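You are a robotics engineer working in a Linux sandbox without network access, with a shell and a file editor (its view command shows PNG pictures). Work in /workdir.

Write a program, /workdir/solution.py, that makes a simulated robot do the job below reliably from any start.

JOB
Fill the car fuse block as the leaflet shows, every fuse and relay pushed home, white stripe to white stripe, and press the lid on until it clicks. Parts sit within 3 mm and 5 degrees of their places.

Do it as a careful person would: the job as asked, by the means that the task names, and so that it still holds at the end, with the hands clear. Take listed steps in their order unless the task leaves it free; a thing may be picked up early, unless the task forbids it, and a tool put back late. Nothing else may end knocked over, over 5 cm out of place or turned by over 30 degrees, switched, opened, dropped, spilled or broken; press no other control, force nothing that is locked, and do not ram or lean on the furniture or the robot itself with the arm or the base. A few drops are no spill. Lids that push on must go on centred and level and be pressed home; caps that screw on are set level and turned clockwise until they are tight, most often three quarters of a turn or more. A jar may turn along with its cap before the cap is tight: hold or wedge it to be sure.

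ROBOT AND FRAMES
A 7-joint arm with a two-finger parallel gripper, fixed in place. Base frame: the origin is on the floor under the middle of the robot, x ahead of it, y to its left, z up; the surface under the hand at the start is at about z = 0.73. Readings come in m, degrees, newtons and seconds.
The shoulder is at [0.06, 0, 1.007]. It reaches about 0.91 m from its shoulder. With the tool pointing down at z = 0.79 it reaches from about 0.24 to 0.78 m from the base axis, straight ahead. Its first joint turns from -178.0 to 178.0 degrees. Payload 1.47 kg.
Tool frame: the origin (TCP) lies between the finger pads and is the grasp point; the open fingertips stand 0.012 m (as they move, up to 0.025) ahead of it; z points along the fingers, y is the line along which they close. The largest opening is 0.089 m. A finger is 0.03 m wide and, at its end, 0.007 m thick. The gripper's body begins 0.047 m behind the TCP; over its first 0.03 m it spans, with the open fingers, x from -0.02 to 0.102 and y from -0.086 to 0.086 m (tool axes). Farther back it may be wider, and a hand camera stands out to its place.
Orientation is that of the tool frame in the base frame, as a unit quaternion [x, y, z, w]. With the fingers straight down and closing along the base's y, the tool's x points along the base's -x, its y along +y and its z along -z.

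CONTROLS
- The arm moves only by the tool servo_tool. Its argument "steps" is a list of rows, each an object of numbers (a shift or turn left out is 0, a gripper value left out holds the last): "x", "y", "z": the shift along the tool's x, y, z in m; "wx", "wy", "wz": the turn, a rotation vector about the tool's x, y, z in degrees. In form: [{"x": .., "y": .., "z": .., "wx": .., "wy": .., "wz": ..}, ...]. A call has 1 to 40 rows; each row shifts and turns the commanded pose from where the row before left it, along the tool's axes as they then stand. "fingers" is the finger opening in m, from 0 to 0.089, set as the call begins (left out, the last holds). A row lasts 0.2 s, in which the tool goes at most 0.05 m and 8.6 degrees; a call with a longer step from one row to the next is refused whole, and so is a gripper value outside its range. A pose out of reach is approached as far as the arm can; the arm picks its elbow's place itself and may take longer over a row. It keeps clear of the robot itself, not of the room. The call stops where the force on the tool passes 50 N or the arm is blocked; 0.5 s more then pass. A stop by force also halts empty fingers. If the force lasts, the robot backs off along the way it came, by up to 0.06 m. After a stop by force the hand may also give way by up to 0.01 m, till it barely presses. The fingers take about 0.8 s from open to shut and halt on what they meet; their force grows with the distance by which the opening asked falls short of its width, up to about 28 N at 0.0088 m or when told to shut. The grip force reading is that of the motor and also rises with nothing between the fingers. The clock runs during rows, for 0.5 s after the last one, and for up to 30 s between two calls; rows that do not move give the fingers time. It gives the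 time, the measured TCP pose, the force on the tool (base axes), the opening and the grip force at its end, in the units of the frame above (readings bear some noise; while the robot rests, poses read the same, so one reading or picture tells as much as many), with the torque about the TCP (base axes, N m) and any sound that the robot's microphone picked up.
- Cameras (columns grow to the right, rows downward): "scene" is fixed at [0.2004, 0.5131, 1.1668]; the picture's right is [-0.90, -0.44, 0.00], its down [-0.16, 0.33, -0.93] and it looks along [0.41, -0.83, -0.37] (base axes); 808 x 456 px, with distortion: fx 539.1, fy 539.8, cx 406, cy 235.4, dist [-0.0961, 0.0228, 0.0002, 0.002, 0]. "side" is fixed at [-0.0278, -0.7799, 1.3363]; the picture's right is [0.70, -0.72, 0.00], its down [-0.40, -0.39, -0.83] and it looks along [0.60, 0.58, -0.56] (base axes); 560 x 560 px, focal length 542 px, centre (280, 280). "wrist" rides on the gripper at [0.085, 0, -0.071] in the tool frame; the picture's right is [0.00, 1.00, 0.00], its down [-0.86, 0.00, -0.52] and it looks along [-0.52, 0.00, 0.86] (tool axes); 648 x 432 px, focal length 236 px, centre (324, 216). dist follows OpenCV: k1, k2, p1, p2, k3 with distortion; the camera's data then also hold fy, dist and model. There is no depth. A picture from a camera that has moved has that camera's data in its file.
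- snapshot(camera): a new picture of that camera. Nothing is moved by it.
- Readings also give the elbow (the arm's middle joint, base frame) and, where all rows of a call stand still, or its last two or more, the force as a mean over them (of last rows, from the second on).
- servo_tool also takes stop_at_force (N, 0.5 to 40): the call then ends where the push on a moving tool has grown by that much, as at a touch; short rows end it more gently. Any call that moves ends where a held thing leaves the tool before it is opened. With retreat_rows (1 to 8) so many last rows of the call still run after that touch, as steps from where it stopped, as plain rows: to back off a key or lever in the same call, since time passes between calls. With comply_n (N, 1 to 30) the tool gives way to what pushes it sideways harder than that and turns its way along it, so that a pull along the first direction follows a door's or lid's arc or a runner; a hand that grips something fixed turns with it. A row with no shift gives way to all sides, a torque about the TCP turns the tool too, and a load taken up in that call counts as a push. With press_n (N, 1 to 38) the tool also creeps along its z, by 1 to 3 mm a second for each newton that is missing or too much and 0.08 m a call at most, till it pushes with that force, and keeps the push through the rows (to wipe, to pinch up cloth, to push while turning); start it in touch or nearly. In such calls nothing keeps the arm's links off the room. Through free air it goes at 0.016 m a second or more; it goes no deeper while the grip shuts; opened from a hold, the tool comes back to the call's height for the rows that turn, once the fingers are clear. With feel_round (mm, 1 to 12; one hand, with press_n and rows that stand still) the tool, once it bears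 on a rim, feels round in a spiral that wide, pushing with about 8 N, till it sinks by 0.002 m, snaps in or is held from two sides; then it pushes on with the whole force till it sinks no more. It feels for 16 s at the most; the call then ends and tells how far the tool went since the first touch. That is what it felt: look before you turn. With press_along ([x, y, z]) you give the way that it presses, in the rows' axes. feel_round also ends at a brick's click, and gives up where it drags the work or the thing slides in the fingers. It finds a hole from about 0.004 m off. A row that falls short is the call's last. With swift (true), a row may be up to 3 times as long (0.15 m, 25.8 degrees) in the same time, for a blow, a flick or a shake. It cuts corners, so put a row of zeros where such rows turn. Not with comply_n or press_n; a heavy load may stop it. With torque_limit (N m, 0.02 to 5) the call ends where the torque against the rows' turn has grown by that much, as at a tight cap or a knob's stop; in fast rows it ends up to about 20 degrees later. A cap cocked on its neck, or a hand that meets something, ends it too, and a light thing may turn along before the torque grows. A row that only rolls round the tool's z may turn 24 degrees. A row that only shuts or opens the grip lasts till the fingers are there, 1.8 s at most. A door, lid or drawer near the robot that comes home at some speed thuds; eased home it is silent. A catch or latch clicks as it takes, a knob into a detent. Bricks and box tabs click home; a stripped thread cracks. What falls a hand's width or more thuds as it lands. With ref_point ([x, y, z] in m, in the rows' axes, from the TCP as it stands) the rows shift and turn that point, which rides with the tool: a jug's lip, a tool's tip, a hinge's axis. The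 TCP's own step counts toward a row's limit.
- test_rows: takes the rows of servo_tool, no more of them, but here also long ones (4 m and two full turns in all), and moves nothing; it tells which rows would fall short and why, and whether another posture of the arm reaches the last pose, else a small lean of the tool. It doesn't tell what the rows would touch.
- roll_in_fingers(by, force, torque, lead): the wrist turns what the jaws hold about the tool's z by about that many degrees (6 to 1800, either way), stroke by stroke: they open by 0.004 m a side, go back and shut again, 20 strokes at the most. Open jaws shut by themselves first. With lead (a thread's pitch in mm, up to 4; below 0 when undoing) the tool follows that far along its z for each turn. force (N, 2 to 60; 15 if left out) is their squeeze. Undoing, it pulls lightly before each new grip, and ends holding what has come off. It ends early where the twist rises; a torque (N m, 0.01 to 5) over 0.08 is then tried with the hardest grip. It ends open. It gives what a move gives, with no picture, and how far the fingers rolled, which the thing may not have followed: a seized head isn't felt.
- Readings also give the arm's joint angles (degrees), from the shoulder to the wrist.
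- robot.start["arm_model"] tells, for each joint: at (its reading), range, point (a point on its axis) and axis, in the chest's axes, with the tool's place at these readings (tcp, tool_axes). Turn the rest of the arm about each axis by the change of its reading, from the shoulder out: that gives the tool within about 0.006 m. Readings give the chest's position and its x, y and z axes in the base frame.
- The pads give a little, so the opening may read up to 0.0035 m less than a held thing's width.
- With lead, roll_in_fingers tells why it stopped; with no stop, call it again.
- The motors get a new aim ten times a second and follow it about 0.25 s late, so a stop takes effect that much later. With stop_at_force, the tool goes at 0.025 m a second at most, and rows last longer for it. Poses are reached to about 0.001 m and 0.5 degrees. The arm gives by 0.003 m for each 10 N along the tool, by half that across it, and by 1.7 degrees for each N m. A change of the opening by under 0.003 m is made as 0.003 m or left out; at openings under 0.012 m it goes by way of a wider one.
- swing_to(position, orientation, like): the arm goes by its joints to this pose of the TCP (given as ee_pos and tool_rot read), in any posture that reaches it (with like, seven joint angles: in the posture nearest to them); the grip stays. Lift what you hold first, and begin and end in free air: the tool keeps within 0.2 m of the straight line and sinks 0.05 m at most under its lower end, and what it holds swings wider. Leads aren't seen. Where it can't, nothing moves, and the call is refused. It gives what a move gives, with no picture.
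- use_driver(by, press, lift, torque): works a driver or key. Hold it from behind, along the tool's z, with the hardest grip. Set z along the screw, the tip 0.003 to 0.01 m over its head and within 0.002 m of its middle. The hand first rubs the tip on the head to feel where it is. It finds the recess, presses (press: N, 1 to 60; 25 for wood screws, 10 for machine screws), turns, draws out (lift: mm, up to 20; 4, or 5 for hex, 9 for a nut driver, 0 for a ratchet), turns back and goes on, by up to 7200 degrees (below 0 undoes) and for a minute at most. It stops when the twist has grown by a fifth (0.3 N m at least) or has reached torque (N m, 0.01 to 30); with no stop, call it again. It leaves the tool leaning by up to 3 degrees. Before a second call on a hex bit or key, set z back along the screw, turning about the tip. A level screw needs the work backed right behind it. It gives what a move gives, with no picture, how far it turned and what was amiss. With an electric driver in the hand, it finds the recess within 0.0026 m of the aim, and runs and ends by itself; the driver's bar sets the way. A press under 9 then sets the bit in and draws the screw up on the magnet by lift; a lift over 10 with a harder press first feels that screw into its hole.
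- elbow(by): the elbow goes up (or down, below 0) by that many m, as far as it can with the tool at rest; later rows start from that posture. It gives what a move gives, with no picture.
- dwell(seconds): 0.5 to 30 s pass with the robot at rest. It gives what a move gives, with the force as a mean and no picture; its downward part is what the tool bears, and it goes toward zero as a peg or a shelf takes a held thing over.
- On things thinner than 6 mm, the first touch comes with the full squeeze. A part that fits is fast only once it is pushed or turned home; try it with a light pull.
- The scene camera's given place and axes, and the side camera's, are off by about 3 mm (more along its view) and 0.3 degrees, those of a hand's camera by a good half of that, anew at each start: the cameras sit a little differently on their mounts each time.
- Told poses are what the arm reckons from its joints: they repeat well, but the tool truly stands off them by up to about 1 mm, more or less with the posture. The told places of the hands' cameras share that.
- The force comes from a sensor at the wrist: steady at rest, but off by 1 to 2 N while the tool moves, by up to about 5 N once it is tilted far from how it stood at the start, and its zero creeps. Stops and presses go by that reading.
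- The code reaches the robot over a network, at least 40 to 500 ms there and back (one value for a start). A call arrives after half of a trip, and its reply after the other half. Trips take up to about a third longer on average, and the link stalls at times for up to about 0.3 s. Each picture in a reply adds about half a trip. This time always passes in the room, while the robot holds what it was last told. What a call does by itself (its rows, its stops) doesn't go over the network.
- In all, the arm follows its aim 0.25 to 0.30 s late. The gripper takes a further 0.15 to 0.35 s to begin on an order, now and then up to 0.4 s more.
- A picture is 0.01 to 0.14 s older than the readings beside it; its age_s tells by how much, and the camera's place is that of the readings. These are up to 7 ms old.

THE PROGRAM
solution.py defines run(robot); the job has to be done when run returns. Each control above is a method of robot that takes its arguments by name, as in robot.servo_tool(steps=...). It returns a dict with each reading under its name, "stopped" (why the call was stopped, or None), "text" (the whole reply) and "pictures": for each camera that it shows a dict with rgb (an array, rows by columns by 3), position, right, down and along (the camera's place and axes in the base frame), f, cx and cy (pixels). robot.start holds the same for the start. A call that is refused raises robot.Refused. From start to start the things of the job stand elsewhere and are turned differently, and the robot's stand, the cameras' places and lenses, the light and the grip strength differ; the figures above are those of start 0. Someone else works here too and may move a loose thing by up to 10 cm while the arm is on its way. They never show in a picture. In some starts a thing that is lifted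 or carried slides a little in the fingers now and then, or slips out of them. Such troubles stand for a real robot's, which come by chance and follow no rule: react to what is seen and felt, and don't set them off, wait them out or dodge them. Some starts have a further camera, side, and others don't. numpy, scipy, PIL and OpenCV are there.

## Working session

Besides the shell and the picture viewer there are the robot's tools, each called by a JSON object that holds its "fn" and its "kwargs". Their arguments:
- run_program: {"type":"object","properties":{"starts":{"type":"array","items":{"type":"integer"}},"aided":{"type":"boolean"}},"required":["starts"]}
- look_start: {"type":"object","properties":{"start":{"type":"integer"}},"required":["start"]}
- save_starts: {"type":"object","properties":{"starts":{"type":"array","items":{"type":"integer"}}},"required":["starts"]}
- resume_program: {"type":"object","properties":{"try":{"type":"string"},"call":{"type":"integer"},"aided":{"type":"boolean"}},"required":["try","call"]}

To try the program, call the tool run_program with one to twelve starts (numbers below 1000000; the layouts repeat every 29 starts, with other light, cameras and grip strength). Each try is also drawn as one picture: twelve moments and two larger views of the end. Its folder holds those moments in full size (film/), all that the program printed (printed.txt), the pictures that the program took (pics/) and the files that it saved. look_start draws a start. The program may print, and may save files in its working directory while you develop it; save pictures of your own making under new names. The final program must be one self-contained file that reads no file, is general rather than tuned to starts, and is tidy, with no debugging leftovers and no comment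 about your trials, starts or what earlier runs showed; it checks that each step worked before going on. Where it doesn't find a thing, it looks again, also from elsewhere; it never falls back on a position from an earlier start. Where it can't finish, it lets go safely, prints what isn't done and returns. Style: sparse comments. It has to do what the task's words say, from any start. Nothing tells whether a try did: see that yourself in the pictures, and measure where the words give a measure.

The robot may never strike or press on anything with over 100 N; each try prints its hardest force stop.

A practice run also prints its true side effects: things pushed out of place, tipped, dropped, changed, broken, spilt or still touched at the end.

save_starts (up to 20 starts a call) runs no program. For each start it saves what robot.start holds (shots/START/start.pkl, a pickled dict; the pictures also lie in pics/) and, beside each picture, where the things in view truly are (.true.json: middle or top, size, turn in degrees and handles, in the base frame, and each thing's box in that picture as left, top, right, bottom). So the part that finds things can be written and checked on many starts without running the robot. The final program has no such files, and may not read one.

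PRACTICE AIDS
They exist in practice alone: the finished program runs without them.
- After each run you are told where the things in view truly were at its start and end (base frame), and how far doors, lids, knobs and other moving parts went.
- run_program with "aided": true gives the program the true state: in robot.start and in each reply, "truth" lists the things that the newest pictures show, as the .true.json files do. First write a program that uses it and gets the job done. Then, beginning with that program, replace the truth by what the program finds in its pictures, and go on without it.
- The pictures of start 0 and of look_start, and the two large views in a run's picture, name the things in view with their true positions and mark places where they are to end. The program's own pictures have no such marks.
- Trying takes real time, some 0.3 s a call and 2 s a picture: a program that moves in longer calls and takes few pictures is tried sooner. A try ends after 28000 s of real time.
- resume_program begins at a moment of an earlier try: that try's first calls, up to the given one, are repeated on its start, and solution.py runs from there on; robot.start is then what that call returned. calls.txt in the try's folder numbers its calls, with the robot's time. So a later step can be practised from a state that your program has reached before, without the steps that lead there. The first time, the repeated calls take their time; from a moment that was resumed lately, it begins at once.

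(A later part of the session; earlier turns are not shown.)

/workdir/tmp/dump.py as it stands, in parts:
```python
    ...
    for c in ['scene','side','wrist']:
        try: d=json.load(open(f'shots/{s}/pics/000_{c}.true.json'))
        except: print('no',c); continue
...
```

{"fn": "run_program", "kwargs": {"starts": [0], "aided": true}}

```text
start 0: the program ran to its end; ended at 34 s after 21 calls; force stops 0; side effects: none; picture: runs/003_start0/film.png
truly, at the start (base frame, m): car fuse block middle [0.628, -0.282, 0.75], turned -19.0 degrees; green maxi fuse middle [0.739, -0.111, 0.734], turned -134.0 degrees; red maxi fuse middle [0.605, -0.126, 0.743], turned -20.0 degrees; yellow maxi fuse middle [0.579, 0.013, 0.758], turned -151.0 degrees; orange maxi fuse middle [0.491, -0.042, 0.74], turned -31.0 degrees; yellow maxi fuse middle [0.72, 0.079, 0.734], turned -55.0 degrees; orange maxi fuse middle [0.571, 0.09, 0.734], turned 0.0 degrees; blue maxi fuse middle [0.732, -0.015, 0.737], turned 65.0 degrees; green maxi fuse middle [0.499, -0.141, 0.741], turned -17.0 degrees; grey cube relay middle [0.48, -0.091, 0.748], turned 168.0 degrees; black cube relay middle [0.677, -0.165, 0.744], turned -89.0 degrees; black cube relay middle [0.508, 0.052, 0.744], turned -113.0 degrees; purple cube relay middle [0.649, 0.073, 0.744], turned 123.0 degrees; fuse block lid middle [0.484, -0.538, 0.758], turned -15.0 degrees; fuse and relay board middle [0.607, -0.052, 0.742], turned -90.0 degrees
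truly, at the end (base frame, m): car fuse block middle [0.628, -0.282, 0.75], turned -19.0 degrees; green maxi fuse middle [0.739, -0.111, 0.734], turned -134.0 degrees; red maxi fuse middle [0.605, -0.126, 0.743], turned -20.0 degrees; yellow maxi fuse middle [0.579, 0.013, 0.758], turned -151.0 degrees; orange maxi fuse middle [0.491, -0.042, 0.74], turned -31.0 degrees; yellow maxi fuse middle [0.72, 0.079, 0.734], turned -55.0 degrees; orange maxi fuse middle [0.571, 0.09, 0.734], turned 0.0 degrees; blue maxi fuse middle [0.732, -0.015, 0.737], turned 65.0 degrees; green maxi fuse middle [0.499, -0.141, 0.741], turned -17.0 degrees; grey cube relay middle [0.48, -0.091, 0.748], turned 168.0 degrees; black cube relay middle [0.677, -0.165, 0.744], turned -89.0 degrees; black cube relay middle [0.508, 0.052, 0.744], turned -113.0 degrees; purple cube relay middle [0.649, 0.073, 0.744], turned 123.0 degrees; fuse block lid middle [0.484, -0.538, 0.758], turned -15.0 degrees; fuse block leaflet middle [0.935, -0.311, 0.863], turned -92.0 degrees; fuse and relay board middle [0.607, -0.052, 0.742], turned -90.0 degrees
err [-49.81  30.34  37.59] [ 1.59 -8.88 -5.45] None []
time_s: 2.2
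ee_pos: [0.612, -0.2633, 0.8939]
tool_rot: [0.113, 0.975, 0.031, -0.189]
wrist_force: [0.4, -0.2, 0.3]
moment: [0.02, 0.04, -0.01]
grip_width: 0.0888
grip_force: 0.1
joint angles: [-22.5, 68.1, -8.5, 21.1, 4.0, 112.7, 166.8]
elbow: [0.3259, -0.1192, 1.0679]
out of reach, approached as far as the arm can: row 5 (row 5: the arm is stretched; short by 0.031 m and 5.0 degrees)
joints allow a turn about the tool's z of: [10.0, -350.0]
chest position: [0.0, 0.0001, 1.0073]
chest axes: [[1.0, 0.0, 0.0], [0.0, 1.0, 0.0], [0.0, 0.0, 1.0]]
taken
dict_keys(['stopped', 'text', 'taken', 'truth', 'pictures'])
err [-0.37 -0.24  0.03] [-0.11 -0.26  0.15] None []
err [ 0.61 -0.09 -0.1 ] [ 0.19  0.13 -0.04] None []
err [ -2.38 -11.8   -1.66] [ 1.15 -1.2  -3.72] None []
err [ 0.53 -0.1   1.33] [-0.13 -0.08  0.09] None []
err [-0.47 -1.2  -0.77] [-0.13  0.04  0.09] None []
err [ 20.12 183.01 -29.01] [ 2.   -3.31 -4.08] None []
err [2.33 2.03 0.8 ] [ 0.24  0.08 -0.07] None []
err [-1.2 -0.8  0.5] [0.11 0.   0.34] None []
err [-0.81  0.6   2.91] [-0.39 -0.18 -0.15] None []
err [-2.09  1.3  -0.31] [-0.11 -0.07  0.02] None []
```

```bash
cd /workdir; ls -R runs/003_start0 | head -50; cat runs/003_start0/calls.txt | cut -c1-200 | head; python3 -c "
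from PIL import Image
import glob
fs=sorted(glob.glob('runs/003_start0/pics/*wrist.png'))
print(fs)
M=Image.new('RGB',(648*3,432*4))
for i,f in enumerate(fs[:12]): M.paste(Image.open(f),((i%3)*648,(i//3)*432))
M.save('tmp/m.png')
"
```

```text
runs/003_start0:
calls.txt
film
film.png
looks.pkl
pics
printed.txt
solution.py

runs/003_start0/film:
00_0s.png
01_6s.png
02_6s.png
03_11s.png
04_11s.png
05_17s.png
06_17s.png
07_24s.png
08_24s.png
09_30s.png
10_30s.png
11_34s.png

runs/003_start0/pics:
000_scene.json
000_scene.png
000_side.json
000_side.png
000_wrist.json
000_wrist.png
002_wrist.json
002_wrist.png
005_wrist.json
005_wrist.png
007_wrist.json
007_wrist.png
010_wrist.json
010_wrist.png
012_wrist.json
012_wrist.png
015_wrist.json
015_wrist.png
017_wrist.json
017_wrist.png
020_wrist.json
020_wrist.png
024_wrist.json
024_wrist.png
026_wrist.json
026_wrist.png
1 2.2 s servo_tool
2 2.5 s snapshot
3 5.8 s servo_tool
4 6.2 s snapshot
5 7.9 s servo_tool
6 8.2 s snapshot
7 11.3 s servo_tool
8 11.6 s snapshot
9 13.8 s servo_tool
10 14.2 s snapshot
['runs/003_start0/pics/000_wrist.png', 'runs/003_start0/pics/002_wrist.png', 'runs/003_start0/pics/005_wrist.png', 'runs/003_start0/pics/007_wrist.png', 'runs/003_start0/pics/010_wrist.png', 'runs/003_start0/pics/012_wrist.png', 'runs/003_start0/pics/015_wrist.png', 'runs/003_start0/pics/017_wrist.png', 'runs/003_start0/pics/020_wrist.png', 'runs/003_start0/pics/024_wrist.png', 'runs/003_start0/pics/026_wrist.png']
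```

View /workdir/tmp/m.png

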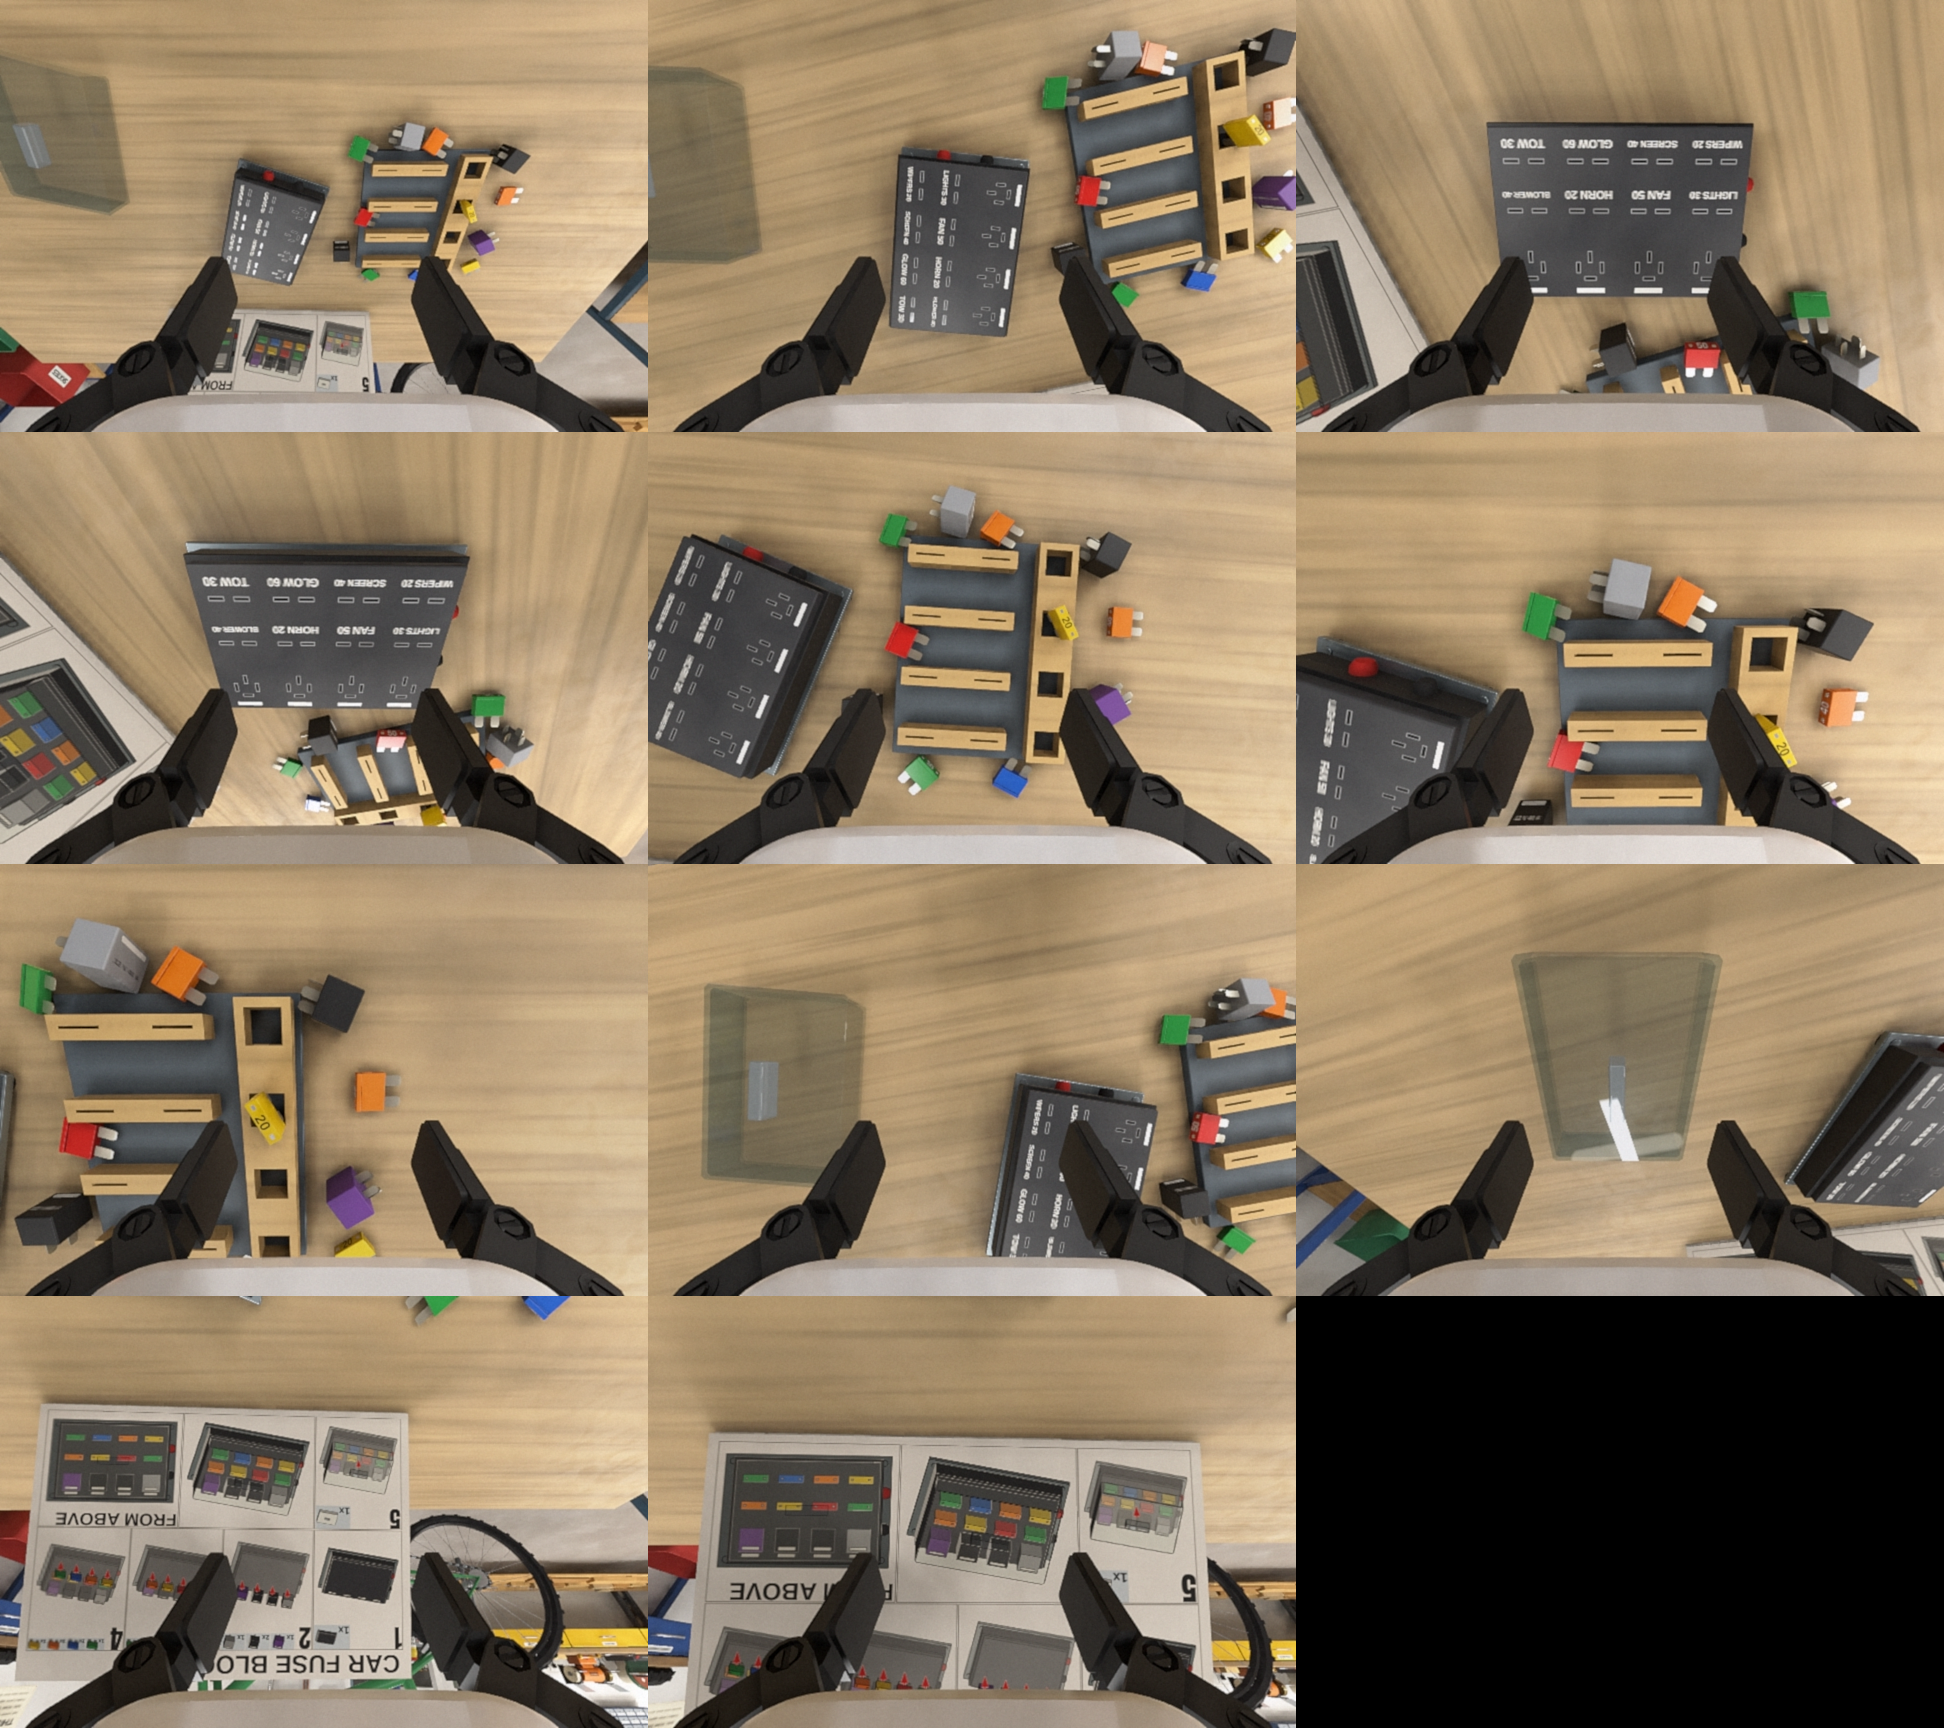

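```bash
cd /workdir; python3 - <<'E'
import pickle,json,numpy as np,cv2
o=pickle.load(open('runs/003_start0/looks.pkl','rb'))
print(o[-1]['truth'])
print({k:v for k,v in o[-1]['pictures']['wrist'].items() if k!='rgb'})
tiles=[]
for s in range(29):
    d=json.load(open(f'shots/{s}/pics/000_scene.true.json'))
    print(s,''.join(t['name'][:3]+' ' for t in d['things']))
E
pip list 2>/dev/null | head -40; which gcc g++ cc
```

```text
[{'name': 'car fuse block', 'centre': [0.628, -0.282, 0.75], 'size': [0.2, 0.136, 0.04], 'yaw': -19.0, 'tilt': 0, 'foot_top_z': [0.73, 0.77]}, {'name': 'green maxi fuse', 'centre': [0.739, -0.111, 0.734], 'size': [0.029, 0.009, 0.034], 'yaw': -134.0, 'tilt': 87, 'foot_top_z': [0.728, 0.739]}, {'name': 'red maxi fuse', 'centre': [0.605, -0.126, 0.743], 'size': [0.029, 0.009, 0.034], 'yaw': -20.0, 'tilt': 87, 'foot_top_z': [0.737, 0.748]}, {'name': 'yellow maxi fuse', 'centre': [0.579, 0.013, 0.758], 'size': [0.029, 0.009, 0.034], 'yaw': -151.0, 'tilt': 0, 'foot_top_z': [0.741, 0.776]}, {'name': 'orange maxi fuse', 'centre': [0.491, -0.042, 0.74], 'size': [0.029, 0.009, 0.034], 'yaw': -31.0, 'tilt': 98, 'foot_top_z': [0.73, 0.75]}, {'name': 'yellow maxi fuse', 'centre': [0.72, 0.079, 0.734], 'size': [0.029, 0.009, 0.034], 'yaw': -55.0, 'tilt': 87, 'foot_top_z': [0.728, 0.739]}, {'name': 'orange maxi fuse', 'centre': [0.571, 0.09, 0.734], 'size': [0.029, 0.009, 0.034], 'yaw': 0.0, 'tilt': 87, 'foot_top_z': [0.728, 0.739]}, {'name': 'blue maxi fuse', 'centre': [0.732, -0.015, 0.737], 'size': [0.029, 0.009, 0.034], 'yaw': 65.0, 'tilt': 99, 'foot_top_z': [0.73, 0.744]}, {'name': 'green maxi fuse', 'centre': [0.499, -0.141, 0.741], 'size': [0.029, 0.009, 0.034], 'yaw': -17.0, 'tilt': 113, 'foot_top_z': [0.73, 0.752]}, {'name': 'grey cube relay', 'centre':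 [0.48, -0.091, 0.748], 'size': [0.028, 0.028, 0.037], 'yaw': 168.0, 'tilt': 90, 'foot_top_z': [0.73, 0.766]}, {'name': 'black cube relay', 'centre': [0.677, -0.165, 0.744], 'size': [0.028, 0.028, 0.037], 'yaw': -89.0, 'tilt': 90, 'foot_top_z': [0.73, 0.758]}, {'name': 'black cube relay', 'centre': [0.508, 0.052, 0.744], 'size': [0.028, 0.028, 0.037], 'yaw': -113.0, 'tilt': 90, 'foot_top_z': [0.73, 0.758]}, {'name': 'purple cube relay', 'centre': [0.649, 0.073, 0.744], 'size': [0.028, 0.028, 0.037], 'yaw': 123.0, 'tilt': 90, 'foot_top_z': [0.73, 0.758]}, {'name': 'fuse block lid', 'centre': [0.484, -0.538, 0.758], 'size': [0.179, 0.127, 0.056], 'yaw': -15.0, 'tilt': 0, 'foot_top_z': [0.73, 0.786]}, {'name': 'fuse block leaflet', 'centre': [0.935, -0.311, 0.863], 'size': [0.42, 0.193, 0.265], 'yaw': -92.0, 'tilt': 0, 'foot_top_z': [0.73, 0.995]}, {'name': 'fuse and relay board', 'centre': [0.607, -0.052, 0.742], 'size': [0.17, 0.214, 0.024], 'yaw': -90.0, 'tilt': 0, 'foot_top_z': [0.73, 0.754]}]
{'position': array([ 0.7062, -0.2998,  0.8996]), 'right': array([3.0e-04, 1.0e+00, 2.5e-03]), 'down': array([ 0.5556, -0.0022,  0.8314]), 'along': array([ 0.8314,  0.0012, -0.5556]), 'f': 235.5, 'cx': 324.0, 'cy': 216.0, 'age_s': 0.017}
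0 car gre red yel ora yel ora blu gre gre bla bla pur fus fus 
1 car gre red yel ora yel ora blu gre gre bla bla pur fus fus 
2 car gre red yel ora yel ora blu gre gre bla bla pur fus fus 
3 car gre red yel ora yel ora blu gre gre bla bla pur fus fus 
4 car gre red yel ora yel ora blu gre gre bla bla pur fus 
5 car gre red yel ora yel ora blu gre gre bla bla pur fus fus 
6 car gre red yel ora yel ora blu gre gre bla bla pur fus fus 
7 car gre red yel ora yel ora blu gre gre bla bla pur fus fus 
8 car gre red yel ora yel ora blu gre gre bla bla pur fus fus 
9 car gre red yel ora yel ora blu gre gre bla bla pur fus 
10 car gre red yel ora yel ora blu gre gre bla bla pur fus fus 
11 car gre red yel ora yel ora blu gre gre bla bla pur fus 
12 car gre red yel ora yel ora blu gre gre bla bla pur fus fus 
13 car gre red yel ora yel ora blu gre gre bla bla pur fus fus 
14 car gre red yel ora yel ora blu gre gre bla bla pur fus fus 
15 car gre red yel ora yel ora blu gre gre bla bla pur fus 
16 car gre red yel ora yel ora blu gre gre bla bla pur fus fus 
17 car gre red yel ora yel ora blu gre gre bla bla pur fus fus 
18 car gre red yel ora yel ora blu gre gre bla bla pur fus fus 
19 car gre red yel ora yel ora blu gre gre bla bla pur fus 
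20 car gre red yel ora yel ora blu gre gre bla bla pur fus fus 
21 car gre red yel ora yel ora blu gre gre bla bla pur fus fus 
22 car gre red yel ora yel ora blu gre gre bla bla pur fus fus 
23 car gre red yel ora yel ora blu gre gre bla bla pur fus fus 
24 car gre red yel ora yel ora blu gre gre bla bla pur fus 
25 car gre red yel ora yel ora blu gre gre bla bla pur fus fus 
26 car gre red yel ora yel ora blu gre gre bla bla pur fus 
27 car gre red yel ora yel ora blu gre gre bla bla pur fus fus 
28 car gre red yel ora yel ora blu gre gre bla bla pur fus which: no gcc in (/usr/local/sbin:/usr/local/bin:/usr/sbin:/usr/bin:/sbin:/bin)
which: no g++ in (/usr/local/sbin:/usr/local/bin:/usr/sbin:/usr/bin:/sbin:/bin)
which: no cc in (/usr/local/sbin:/usr/local/bin:/usr/sbin:/usr/bin:/sbin:/bin)
```

{"fn": "look_start", "kwargs": {"start": 21}}

```text
time_s: 0.0
ee_pos: [0.0121, 0.4442, 1.0212]
tool_rot: [0.0, 1.0, 0.0, 0.0]
wrist_force: [0.0, 0.0, 0.0]
moment: [0.0, 0.0, 0.0]
grip_width: 0.0888
grip_force: 0.0
joint angles: [95.4, -6.1, 0.7, 114.7, 0.1, 71.4, -83.9]
elbow: [0.0569, 0.021, 1.3039]
chest position: [0.0001, 0.0, 1.007]
chest axes: [[1.0, 0.0, 0.0], [0.0, 1.0, 0.0], [0.0, 0.0, 1.0]]
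pictures: runs/004_start21/pics/000_scene.png, runs/004_start21/pics/000_wrist.png, runs/004_start21/pics/000_side.png
```

```bash
cd /workdir; python3 - <<'E'
# rectify the leaflet of every start by feature matching to check that it is the same
import cv2,numpy as np
ref=cv2.imread('runs/003_start0/pics/024_wrist.png')
src=np.float32([[408,381],[15,385],[41,107],[408,118]])
H=cv2.getPerspectiveTransform(src,np.float32([[0,0],[630,0],[630,450],[0,450]]))
R=cv2.warpPerspective(ref,H,(630,450))
im=cv2.imread('shots/5/pics/000_scene.png')
H=cv2.getPerspectiveTransform(np.float32([[143,144],[313,86],[372,222],[230,297]]),np.float32([[0,0],[630,0],[630,450],[0,450]]))
R2=cv2.warpPerspective(im,H,(630,450),flags=cv2.INTER_CUBIC)
sift=cv2.AffineFeature_create(cv2.SIFT_create())
k0,d0=sift.detectAndCompute(R2,None)
s1=cv2.SIFT_create()
fl=cv2.FlannBasedMatcher(dict(algorithm=1,trees=4),{})
T=[]
for s in range(29):
    best=None
    for c in['scene','side']:
        im=cv2.resize(cv2.imread(f'shots/{s}/pics/000_{c}.png'),None,fx=2,fy=2,interpolation=cv2.INTER_CUBIC)
        k,d=s1.detectAndCompute(im,None)
        m=[a for a in fl.match(d,d0) if a.distance<220]
        if len(m)<8: continue
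        H,inl=cv2.findHomography(np.float32([k[a.queryIdx].pt for a in m]),np.float32([k0[a.trainIdx].pt for a in m]),cv2.RANSAC,5,maxIters=20000)
        if H is None: continue
        W=cv2.warpPerspective(im,H,(630,450))
        sc=np.corrcoef(W.mean(2).ravel(),R2.mean(2).ravel())[0,1]
        if best is None or sc>best[0]: best=(sc,W)
    W=cv2.resize(best[1][235:,140:],(320,140)); cv2.putText(W,str(s),(2,14),0,.5,(0,0,255)); T.append(W)
T.append(T[0]*0)
cv2.imwrite('tmp/m.png',np.vstack([np.hstack(T[i*5:i*5+5]) for i in range(6)]))
E
```

```text
(no output)
```

View /workdir/tmp/m.png

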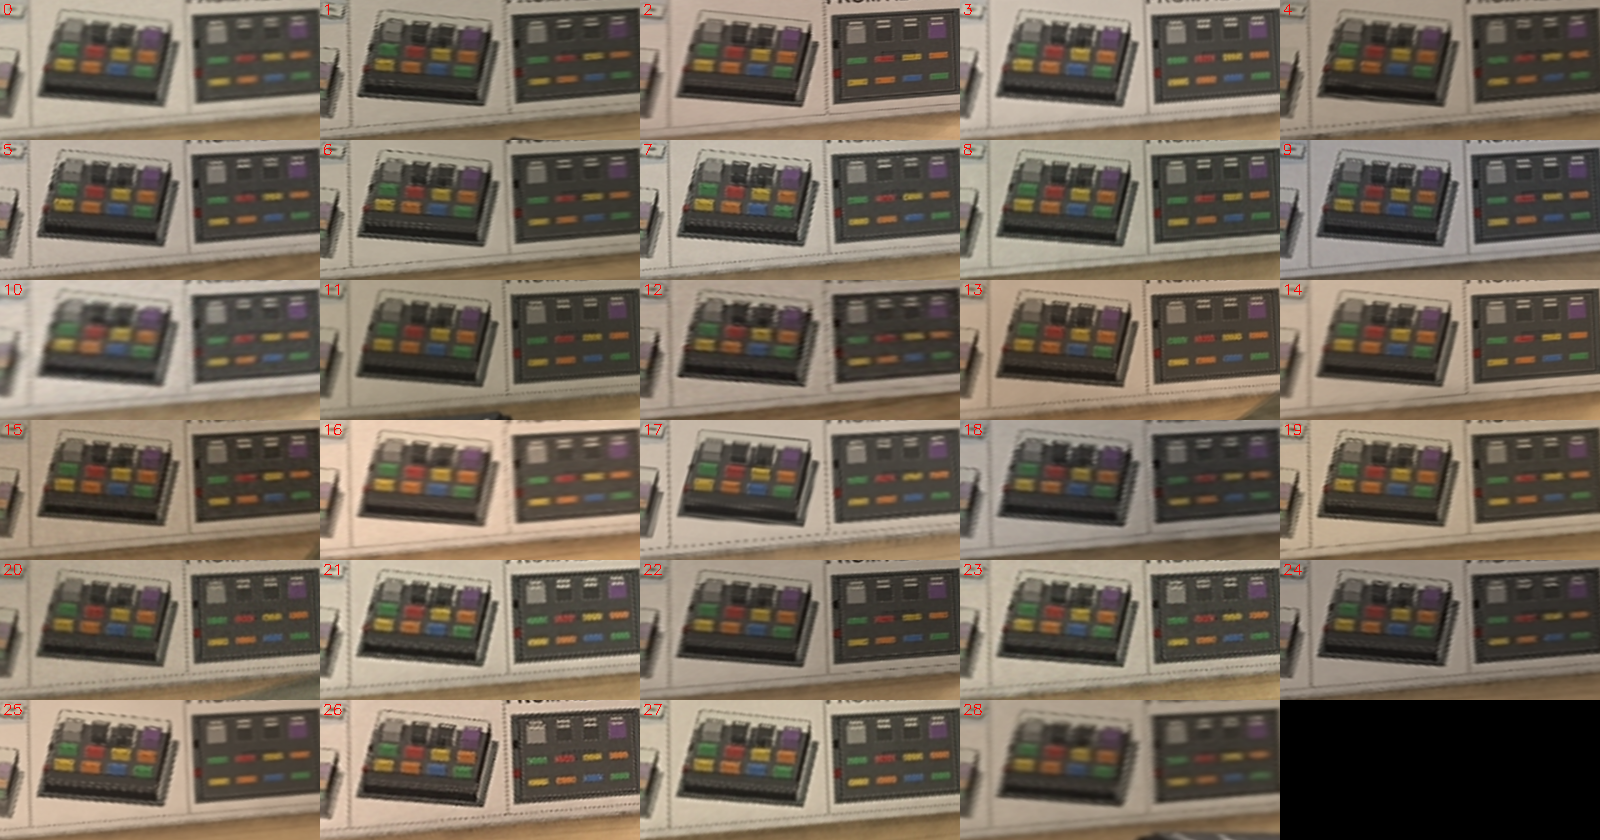

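```bash
cd /workdir; cat > tmp/tr.py <<'E'
import json,numpy as np
def truth(s):
    T={}
    for c in ['scene','side','wrist']:
        try: d=json.load(open(f'/workdir/shots/{s}/pics/000_{c}.true.json'))
        except: continue
        for t in d['things']: T[(t['name'],tuple(t['centre']))]=t
    return list(T.values())
E
python3 - <<'E'
import sys; sys.path.insert(0,'tmp')
from tr import *
import cv2
for s in range(29):
    T=truth(s)
    f=[t for t in T if 'maxi' in t['name']]; r=[t for t in T if 'cube' in t['name']]
    rad=[np.hypot(t['centre'][0]-.06,t['centre'][1]) for t in f+r]
    g=lambda n:[round(np.hypot(t['centre'][0]-.06,t['centre'][1]),2) for t in T if t['name']==n][0]
    print(s,'F',' '.join(f"{t['tilt']}/{round((t['centre'][2]-.73)*1000)}" for t in f),'| R',' '.join(f"{t['tilt']}/{round((t['centre'][2]-.73)*1000)}" for t in r),'| r %.2f-%.2f'%(min(rad),max(rad)),'blk',g('car fuse block'),'lid',g('fuse block lid'))
tiles=[]
for s in range(4,28):
    best=None
    for c in ['scene','side']:
        d=json.load(open(f'shots/{s}/pics/000_{c}.true.json'))
        b=np.array([t['box'] for t in d['things'] if 'maxi' in t['name'] or 'cube' in t['name']])
        if len(b)==0: continue
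        l,t,r,bo=b[:,0].min()-8,b[:,1].min()-8,b[:,2].max()+8,b[:,3].max()+8
        if best is None or (r-l)*(bo-t)>best[0]: best=((r-l)*(bo-t),cv2.imread(f'shots/{s}/pics/000_{c}.png')[max(t,0):bo,max(l,0):r])
    W=cv2.resize(best[1],(400,230),interpolation=cv2.INTER_CUBIC); cv2.putText(W,str(s),(2,14),0,.5,(0,0,255)); tiles.append(W)
cv2.imwrite('tmp/m.png',np.vstack([np.hstack(tiles[i*4:i*4+4]) for i in range(6)]))
E
```

```text
0 F 87/4 87/13 0/28 98/10 87/4 87/4 99/7 113/11 | R 90/18 90/14 90/14 90/14 | r 0.43-0.69 blk 0.63 lid 0.68
1 F 87/13 102/8 103/8 12/26 87/4 88/10 87/4 0/28 | R 90/14 180/18 90/14 90/23 | r 0.41-0.67 blk 0.51 lid 0.68
2 F 87/13 87/13 87/5 87/4 87/4 99/10 45/21 87/4 | R 90/14 90/14 90/14 90/19 | r 0.50-0.75 blk 0.63 lid 0.86
3 F 87/13 103/8 87/8 100/7 87/4 87/4 102/8 89/9 | R 0/31 90/23 0/31 90/14 | r 0.50-0.75 blk 0.65 lid 0.79
4 F 87/4 90/9 87/13 87/4 87/9 87/4 102/8 87/4 | R 90/14 90/14 90/14 90/23 | r 0.50-0.75 blk 0.56 lid 0.71
5 F 87/13 87/4 87/4 87/13 87/13 87/4 87/4 87/13 | R 90/14 90/23 90/14 90/14 | r 0.49-0.71 blk 0.65 lid 0.83
6 F 103/10 87/4 87/4 87/13 87/4 87/4 0/29 98/7 | R 0/31 90/14 0/31 90/14 | r 0.50-0.75 blk 0.52 lid 0.71
7 F 87/4 100/7 76/7 87/13 87/13 87/8 89/8 87/4 | R 0/31 90/14 90/14 90/14 | r 0.53-0.76 blk 0.65 lid 0.83
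8 F 51/23 87/4 0/28 87/8 94/9 87/13 90/9 87/13 | R 90/14 90/14 90/14 90/23 | r 0.43-0.69 blk 0.54 lid 0.74
9 F 87/13 87/4 102/8 87/13 87/13 87/4 87/4 87/20 | R 90/14 90/14 90/14 98/16 | r 0.43-0.68 blk 0.53 lid 0.76
10 F 0/28 100/7 87/13 46/21 117/12 102/8 87/4 87/13 | R 90/14 90/14 90/14 90/14 | r 0.41-0.68 blk 0.51 lid 0.73
11 F 87/4 87/4 87/4 90/8 87/4 87/4 0/28 103/8 | R 90/18 90/14 0/31 0/31 | r 0.36-0.66 blk 0.64 lid 0.62
12 F 90/12 87/8 87/13 87/13 87/4 90/9 87/4 54/19 | R 90/14 90/23 97/16 90/14 | r 0.42-0.67 blk 0.54 lid 0.68
13 F 87/4 87/4 87/13 87/13 87/4 90/9 100/7 87/4 | R 90/14 82/18 90/14 90/18 | r 0.41-0.69 blk 0.52 lid 0.73
14 F 87/13 87/4 87/4 87/13 87/13 87/13 87/4 87/13 | R 0/31 90/14 90/14 90/14 | r 0.42-0.70 blk 0.67 lid 0.73
15 F 0/28 0/28 87/4 87/4 87/13 90/10 87/13 87/13 | R 90/14 90/14 90/14 90/14 | r 0.50-0.75 blk 0.52 lid 0.77
16 F 87/13 87/4 87/4 87/4 87/4 87/8 113/11 87/4 | R 90/14 90/23 90/14 90/14 | r 0.48-0.77 blk 0.53 lid 0.78
17 F 87/13 87/4 81/4 87/4 87/4 98/10 87/13 87/4 | R 90/14 90/14 90/23 90/14 | r 0.42-0.70 blk 0.59 lid 0.82
18 F 87/4 87/4 90/17 90/12 87/8 87/4 103/11 87/4 | R 90/14 0/31 90/14 0/31 | r 0.48-0.75 blk 0.58 lid 0.69
19 F 87/13 87/4 87/4 87/13 87/8 87/13 87/13 87/8 | R 90/14 90/14 90/14 90/14 | r 0.53-0.79 blk 0.64 lid 0.77
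20 F 87/4 0/29 87/4 87/13 45/21 87/4 87/4 87/13 | R 90/14 90/19 0/31 0/31 | r 0.43-0.67 blk 0.49 lid 0.71
21 F 0/28 87/13 87/13 75/8 87/13 87/13 87/4 87/4 | R 100/20 90/14 90/14 102/20 | r 0.53-0.79 blk 0.63 lid 0.83
22 F 79/8 87/8 87/4 87/13 103/10 87/4 102/8 87/13 | R 90/14 90/23 0/31 105/21 | r 0.43-0.70 blk 0.54 lid 0.64
23 F 87/4 87/13 87/4 45/21 87/4 87/4 88/13 92/9 | R 67/16 180/18 90/14 90/14 | r 0.46-0.74 blk 0.63 lid 0.86
24 F 87/4 87/4 87/4 87/4 1/29 87/13 87/4 87/13 | R 0/31 90/14 0/31 90/14 | r 0.50-0.72 blk 0.57 lid 0.82
25 F 79/8 87/4 80/8 82/4 87/4 87/4 87/8 87/13 | R 90/23 0/31 90/14 180/18 | r 0.42-0.70 blk 0.53 lid 0.73
26 F 0/28 90/9 87/4 87/13 87/8 100/7 87/13 77/8 | R 90/14 90/14 114/20 112/20 | r 0.50-0.75 blk 0.63 lid 0.79
27 F 87/13 85/8 87/4 87/4 87/13 87/4 87/4 87/4 | R 98/16 90/14 90/14 90/14 | r 0.50-0.75 blk 0.63 lid 0.78
28 F 87/4 117/12 48/23 87/13 87/4 68/7 87/4 102/8 | R 90/14 90/23 90/14 90/14 | r 0.37-0.63 blk 0.64 lid 0.72Traceback (most recent call last):
  File "<stdin>", line 15, in <module>
KeyError: 'box'
```

View /workdir/tmp/m.png

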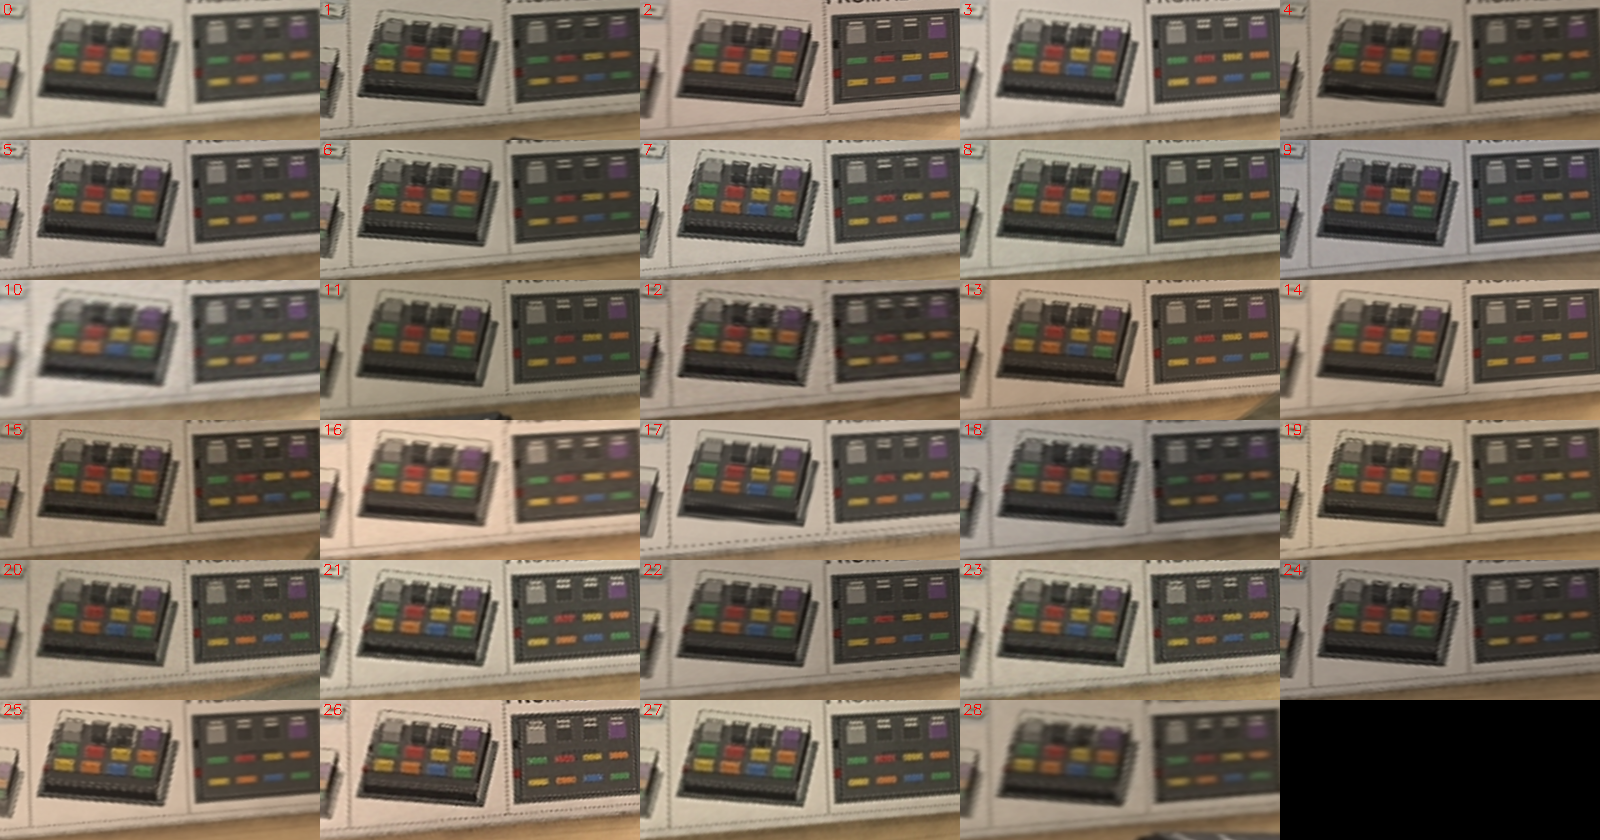

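```bash
cd /workdir; rm tmp/m.png; python3 - <<'E'
import json,numpy as np,cv2
tiles=[]
for s in range(4,28):
    best=None
    for c in ['scene','side']:
        d=json.load(open(f'shots/{s}/pics/000_{c}.true.json'))
        b=np.array([t['box'] for t in d['things'] if ('maxi' in t['name'] or 'cube' in t['name']) and 'box' in t])
        if len(b)==0: continue
        l,t,r,bo=b[:,0].min()-8,b[:,1].min()-8,b[:,2].max()+8,b[:,3].max()+8
        if best is None or (r-l)*(bo-t)>best[0]: best=((r-l)*(bo-t),cv2.imread(f'shots/{s}/pics/000_{c}.png')[max(t,0):bo,max(l,0):r])
    W=cv2.resize(best[1],(400,230),interpolation=cv2.INTER_CUBIC); cv2.putText(W,str(s),(2,14),0,.5,(0,0,255)); tiles.append(W)
cv2.imwrite('tmp/m.png',np.vstack([np.hstack(tiles[i*4:i*4+4]) for i in range(6)]))
E
```

```text
(no output)
```

View /workdir/tmp/m.png

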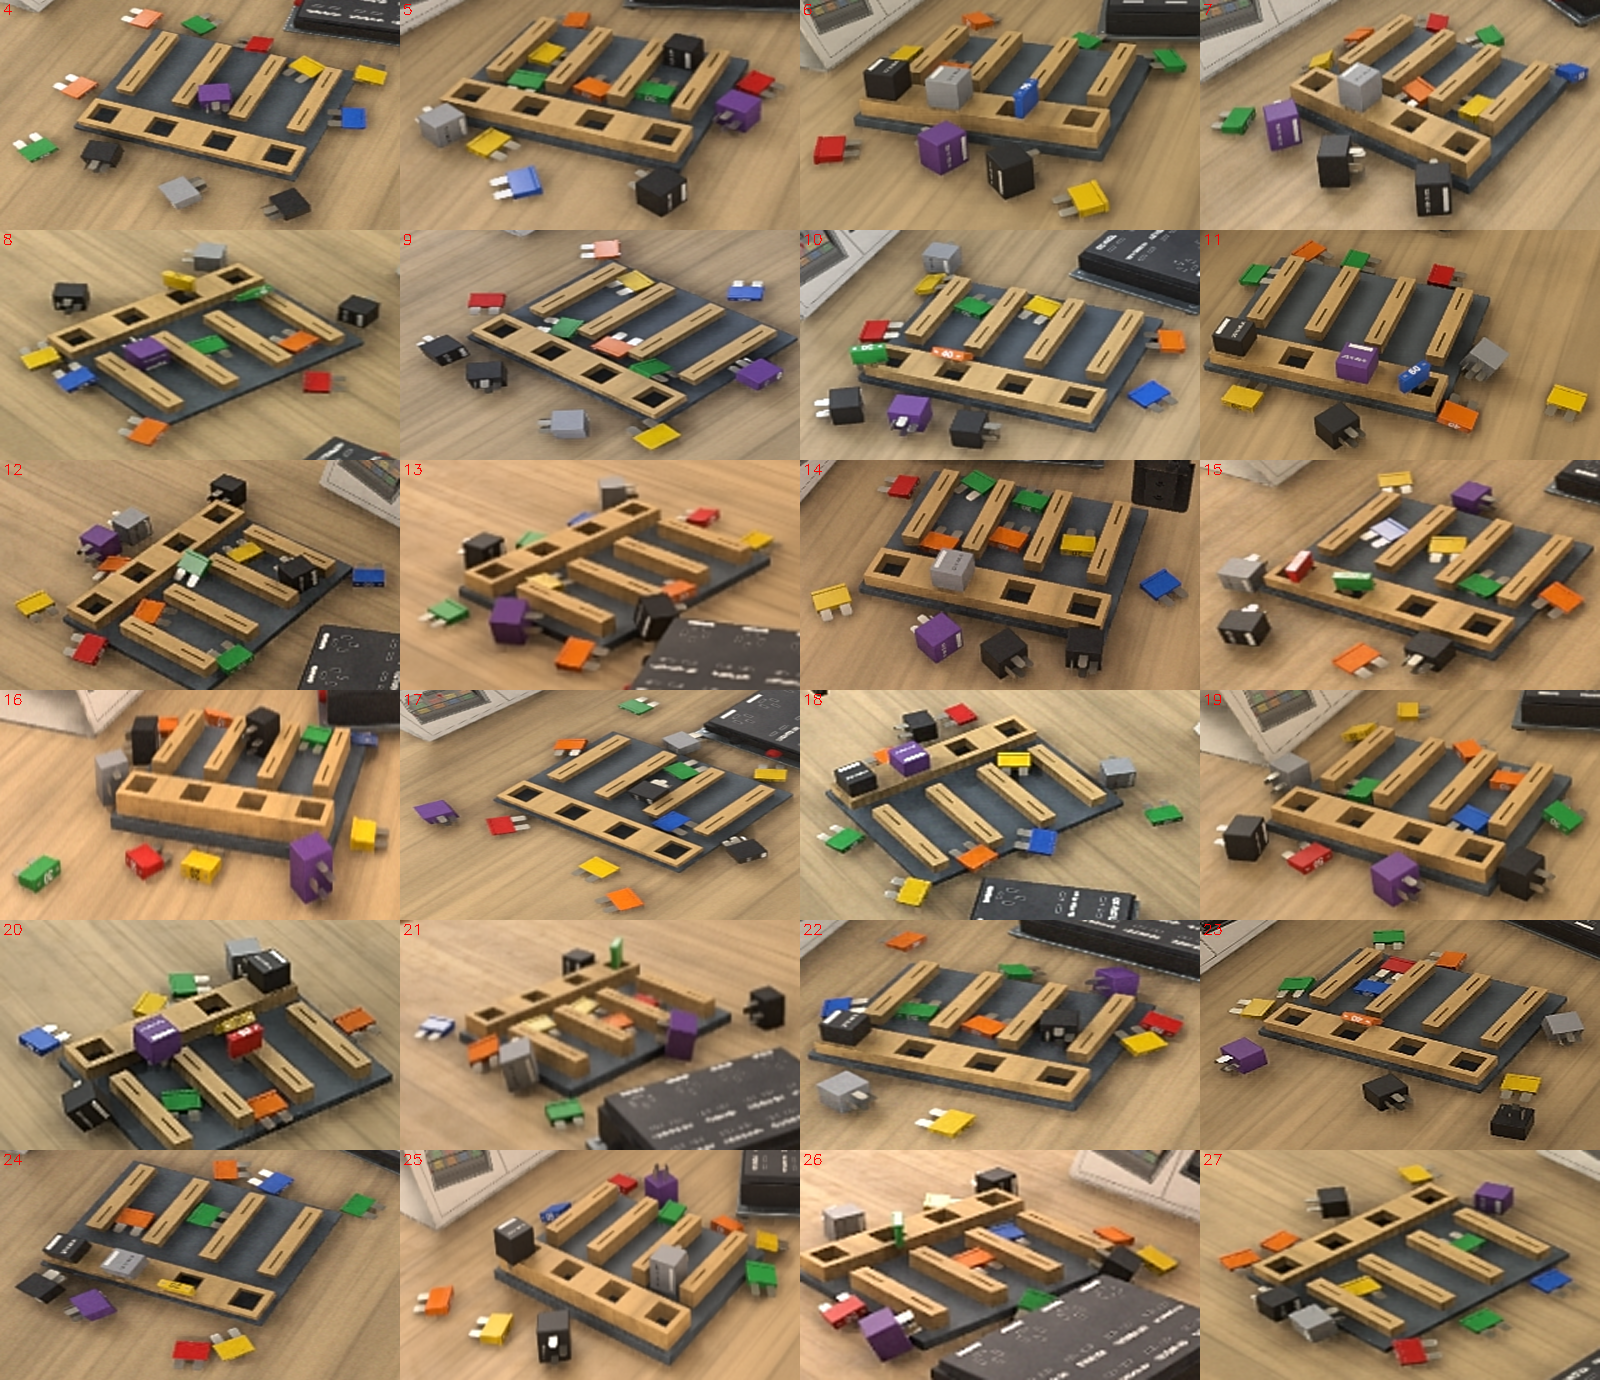

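```bash
cd /workdir; cat > tmp/ut.py <<'E'
import numpy as np,cv2,pickle
from scipy.spatial.transform import Rotation as Rot
np.set_printoptions(precision=4,suppress=True,linewidth=200)
def Rz(a): return Rot.from_euler('z',a,degrees=True).as_matrix()
def proj(c,P):
    d=P-np.array(c['position']); z=d@np.array(c['along']); x=d@np.array(c['right'])/z; y=d@np.array(c['down'])/z
    if c.get('dist') is not None:
        k1,k2,p1,p2,k3=c['dist']; r=x*x+y*y; g=1+k1*r+k2*r*r
        x,y=x*g+2*p1*x*y+p2*(r+2*x*x),y*g+p1*(r+2*y*y)+2*p2*x*y
    return np.stack([c['cx']-.5+c['f']*x,c['cy']-.5+c.get('fy',c['f'])*y],-1)
def rect(c,o,ex,ey,x0,x1,y0,y1,k=5,grid=10):
    X,Y=np.meshgrid(np.arange(x0*k,x1*k+1)/k,np.arange(y1*k,y0*k-1,-1)/k)
    P=np.array(o)+X[...,None]*1e-3*np.array(ex)+Y[...,None]*1e-3*np.array(ey)
    uv=proj(c,P).astype(np.float32)
    im=cv2.remap(np.ascontiguousarray(c['rgb'][...,::-1]),uv[...,0],uv[...,1],cv2.INTER_CUBIC)
    if grid:
        ov=im.copy()
        for x in range(-(-x0//grid)*grid,x1+1,grid):
            cv2.line(ov,((x-x0)*k,0),((x-x0)*k,9999),(255,255,0),1)
        for y in range(-(-y0//grid)*grid,y1+1,grid):
            cv2.line(ov,(0,(y1-y)*k),(9999,(y1-y)*k),(255,255,0),1)
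        im=cv2.addWeighted(im,.75,ov,.25,0)
        for x in range(-(-x0//grid)*grid,x1+1,grid): cv2.putText(im,str(x),((x-x0)*k+1,10),0,.35,(0,0,255))
        for y in range(-(-y0//grid)*grid,y1+1,grid): cv2.putText(im,str(y),(0,(y1-y)*k-2),0,.35,(0,0,255))
    return im
E
python3 - <<'E'
import sys; sys.path.insert(0,'tmp')
from ut import *
o=pickle.load(open('runs/003_start0/looks.pkl','rb'))
R=Rz(-19)
a=rect(o[2]['pictures']['wrist'],[.628,-.282,.77],R[:,0],R[:,1],-110,110,-75,75,4)
R=Rz(-90)
b=rect(o[3]['pictures']['wrist'],[.607,-.052,.754],R[:,0],R[:,1],-110,110,-115,115,4)
cv2.imwrite('tmp/m.png',np.vstack([a,b]))
E
```

```text
(no output)
```

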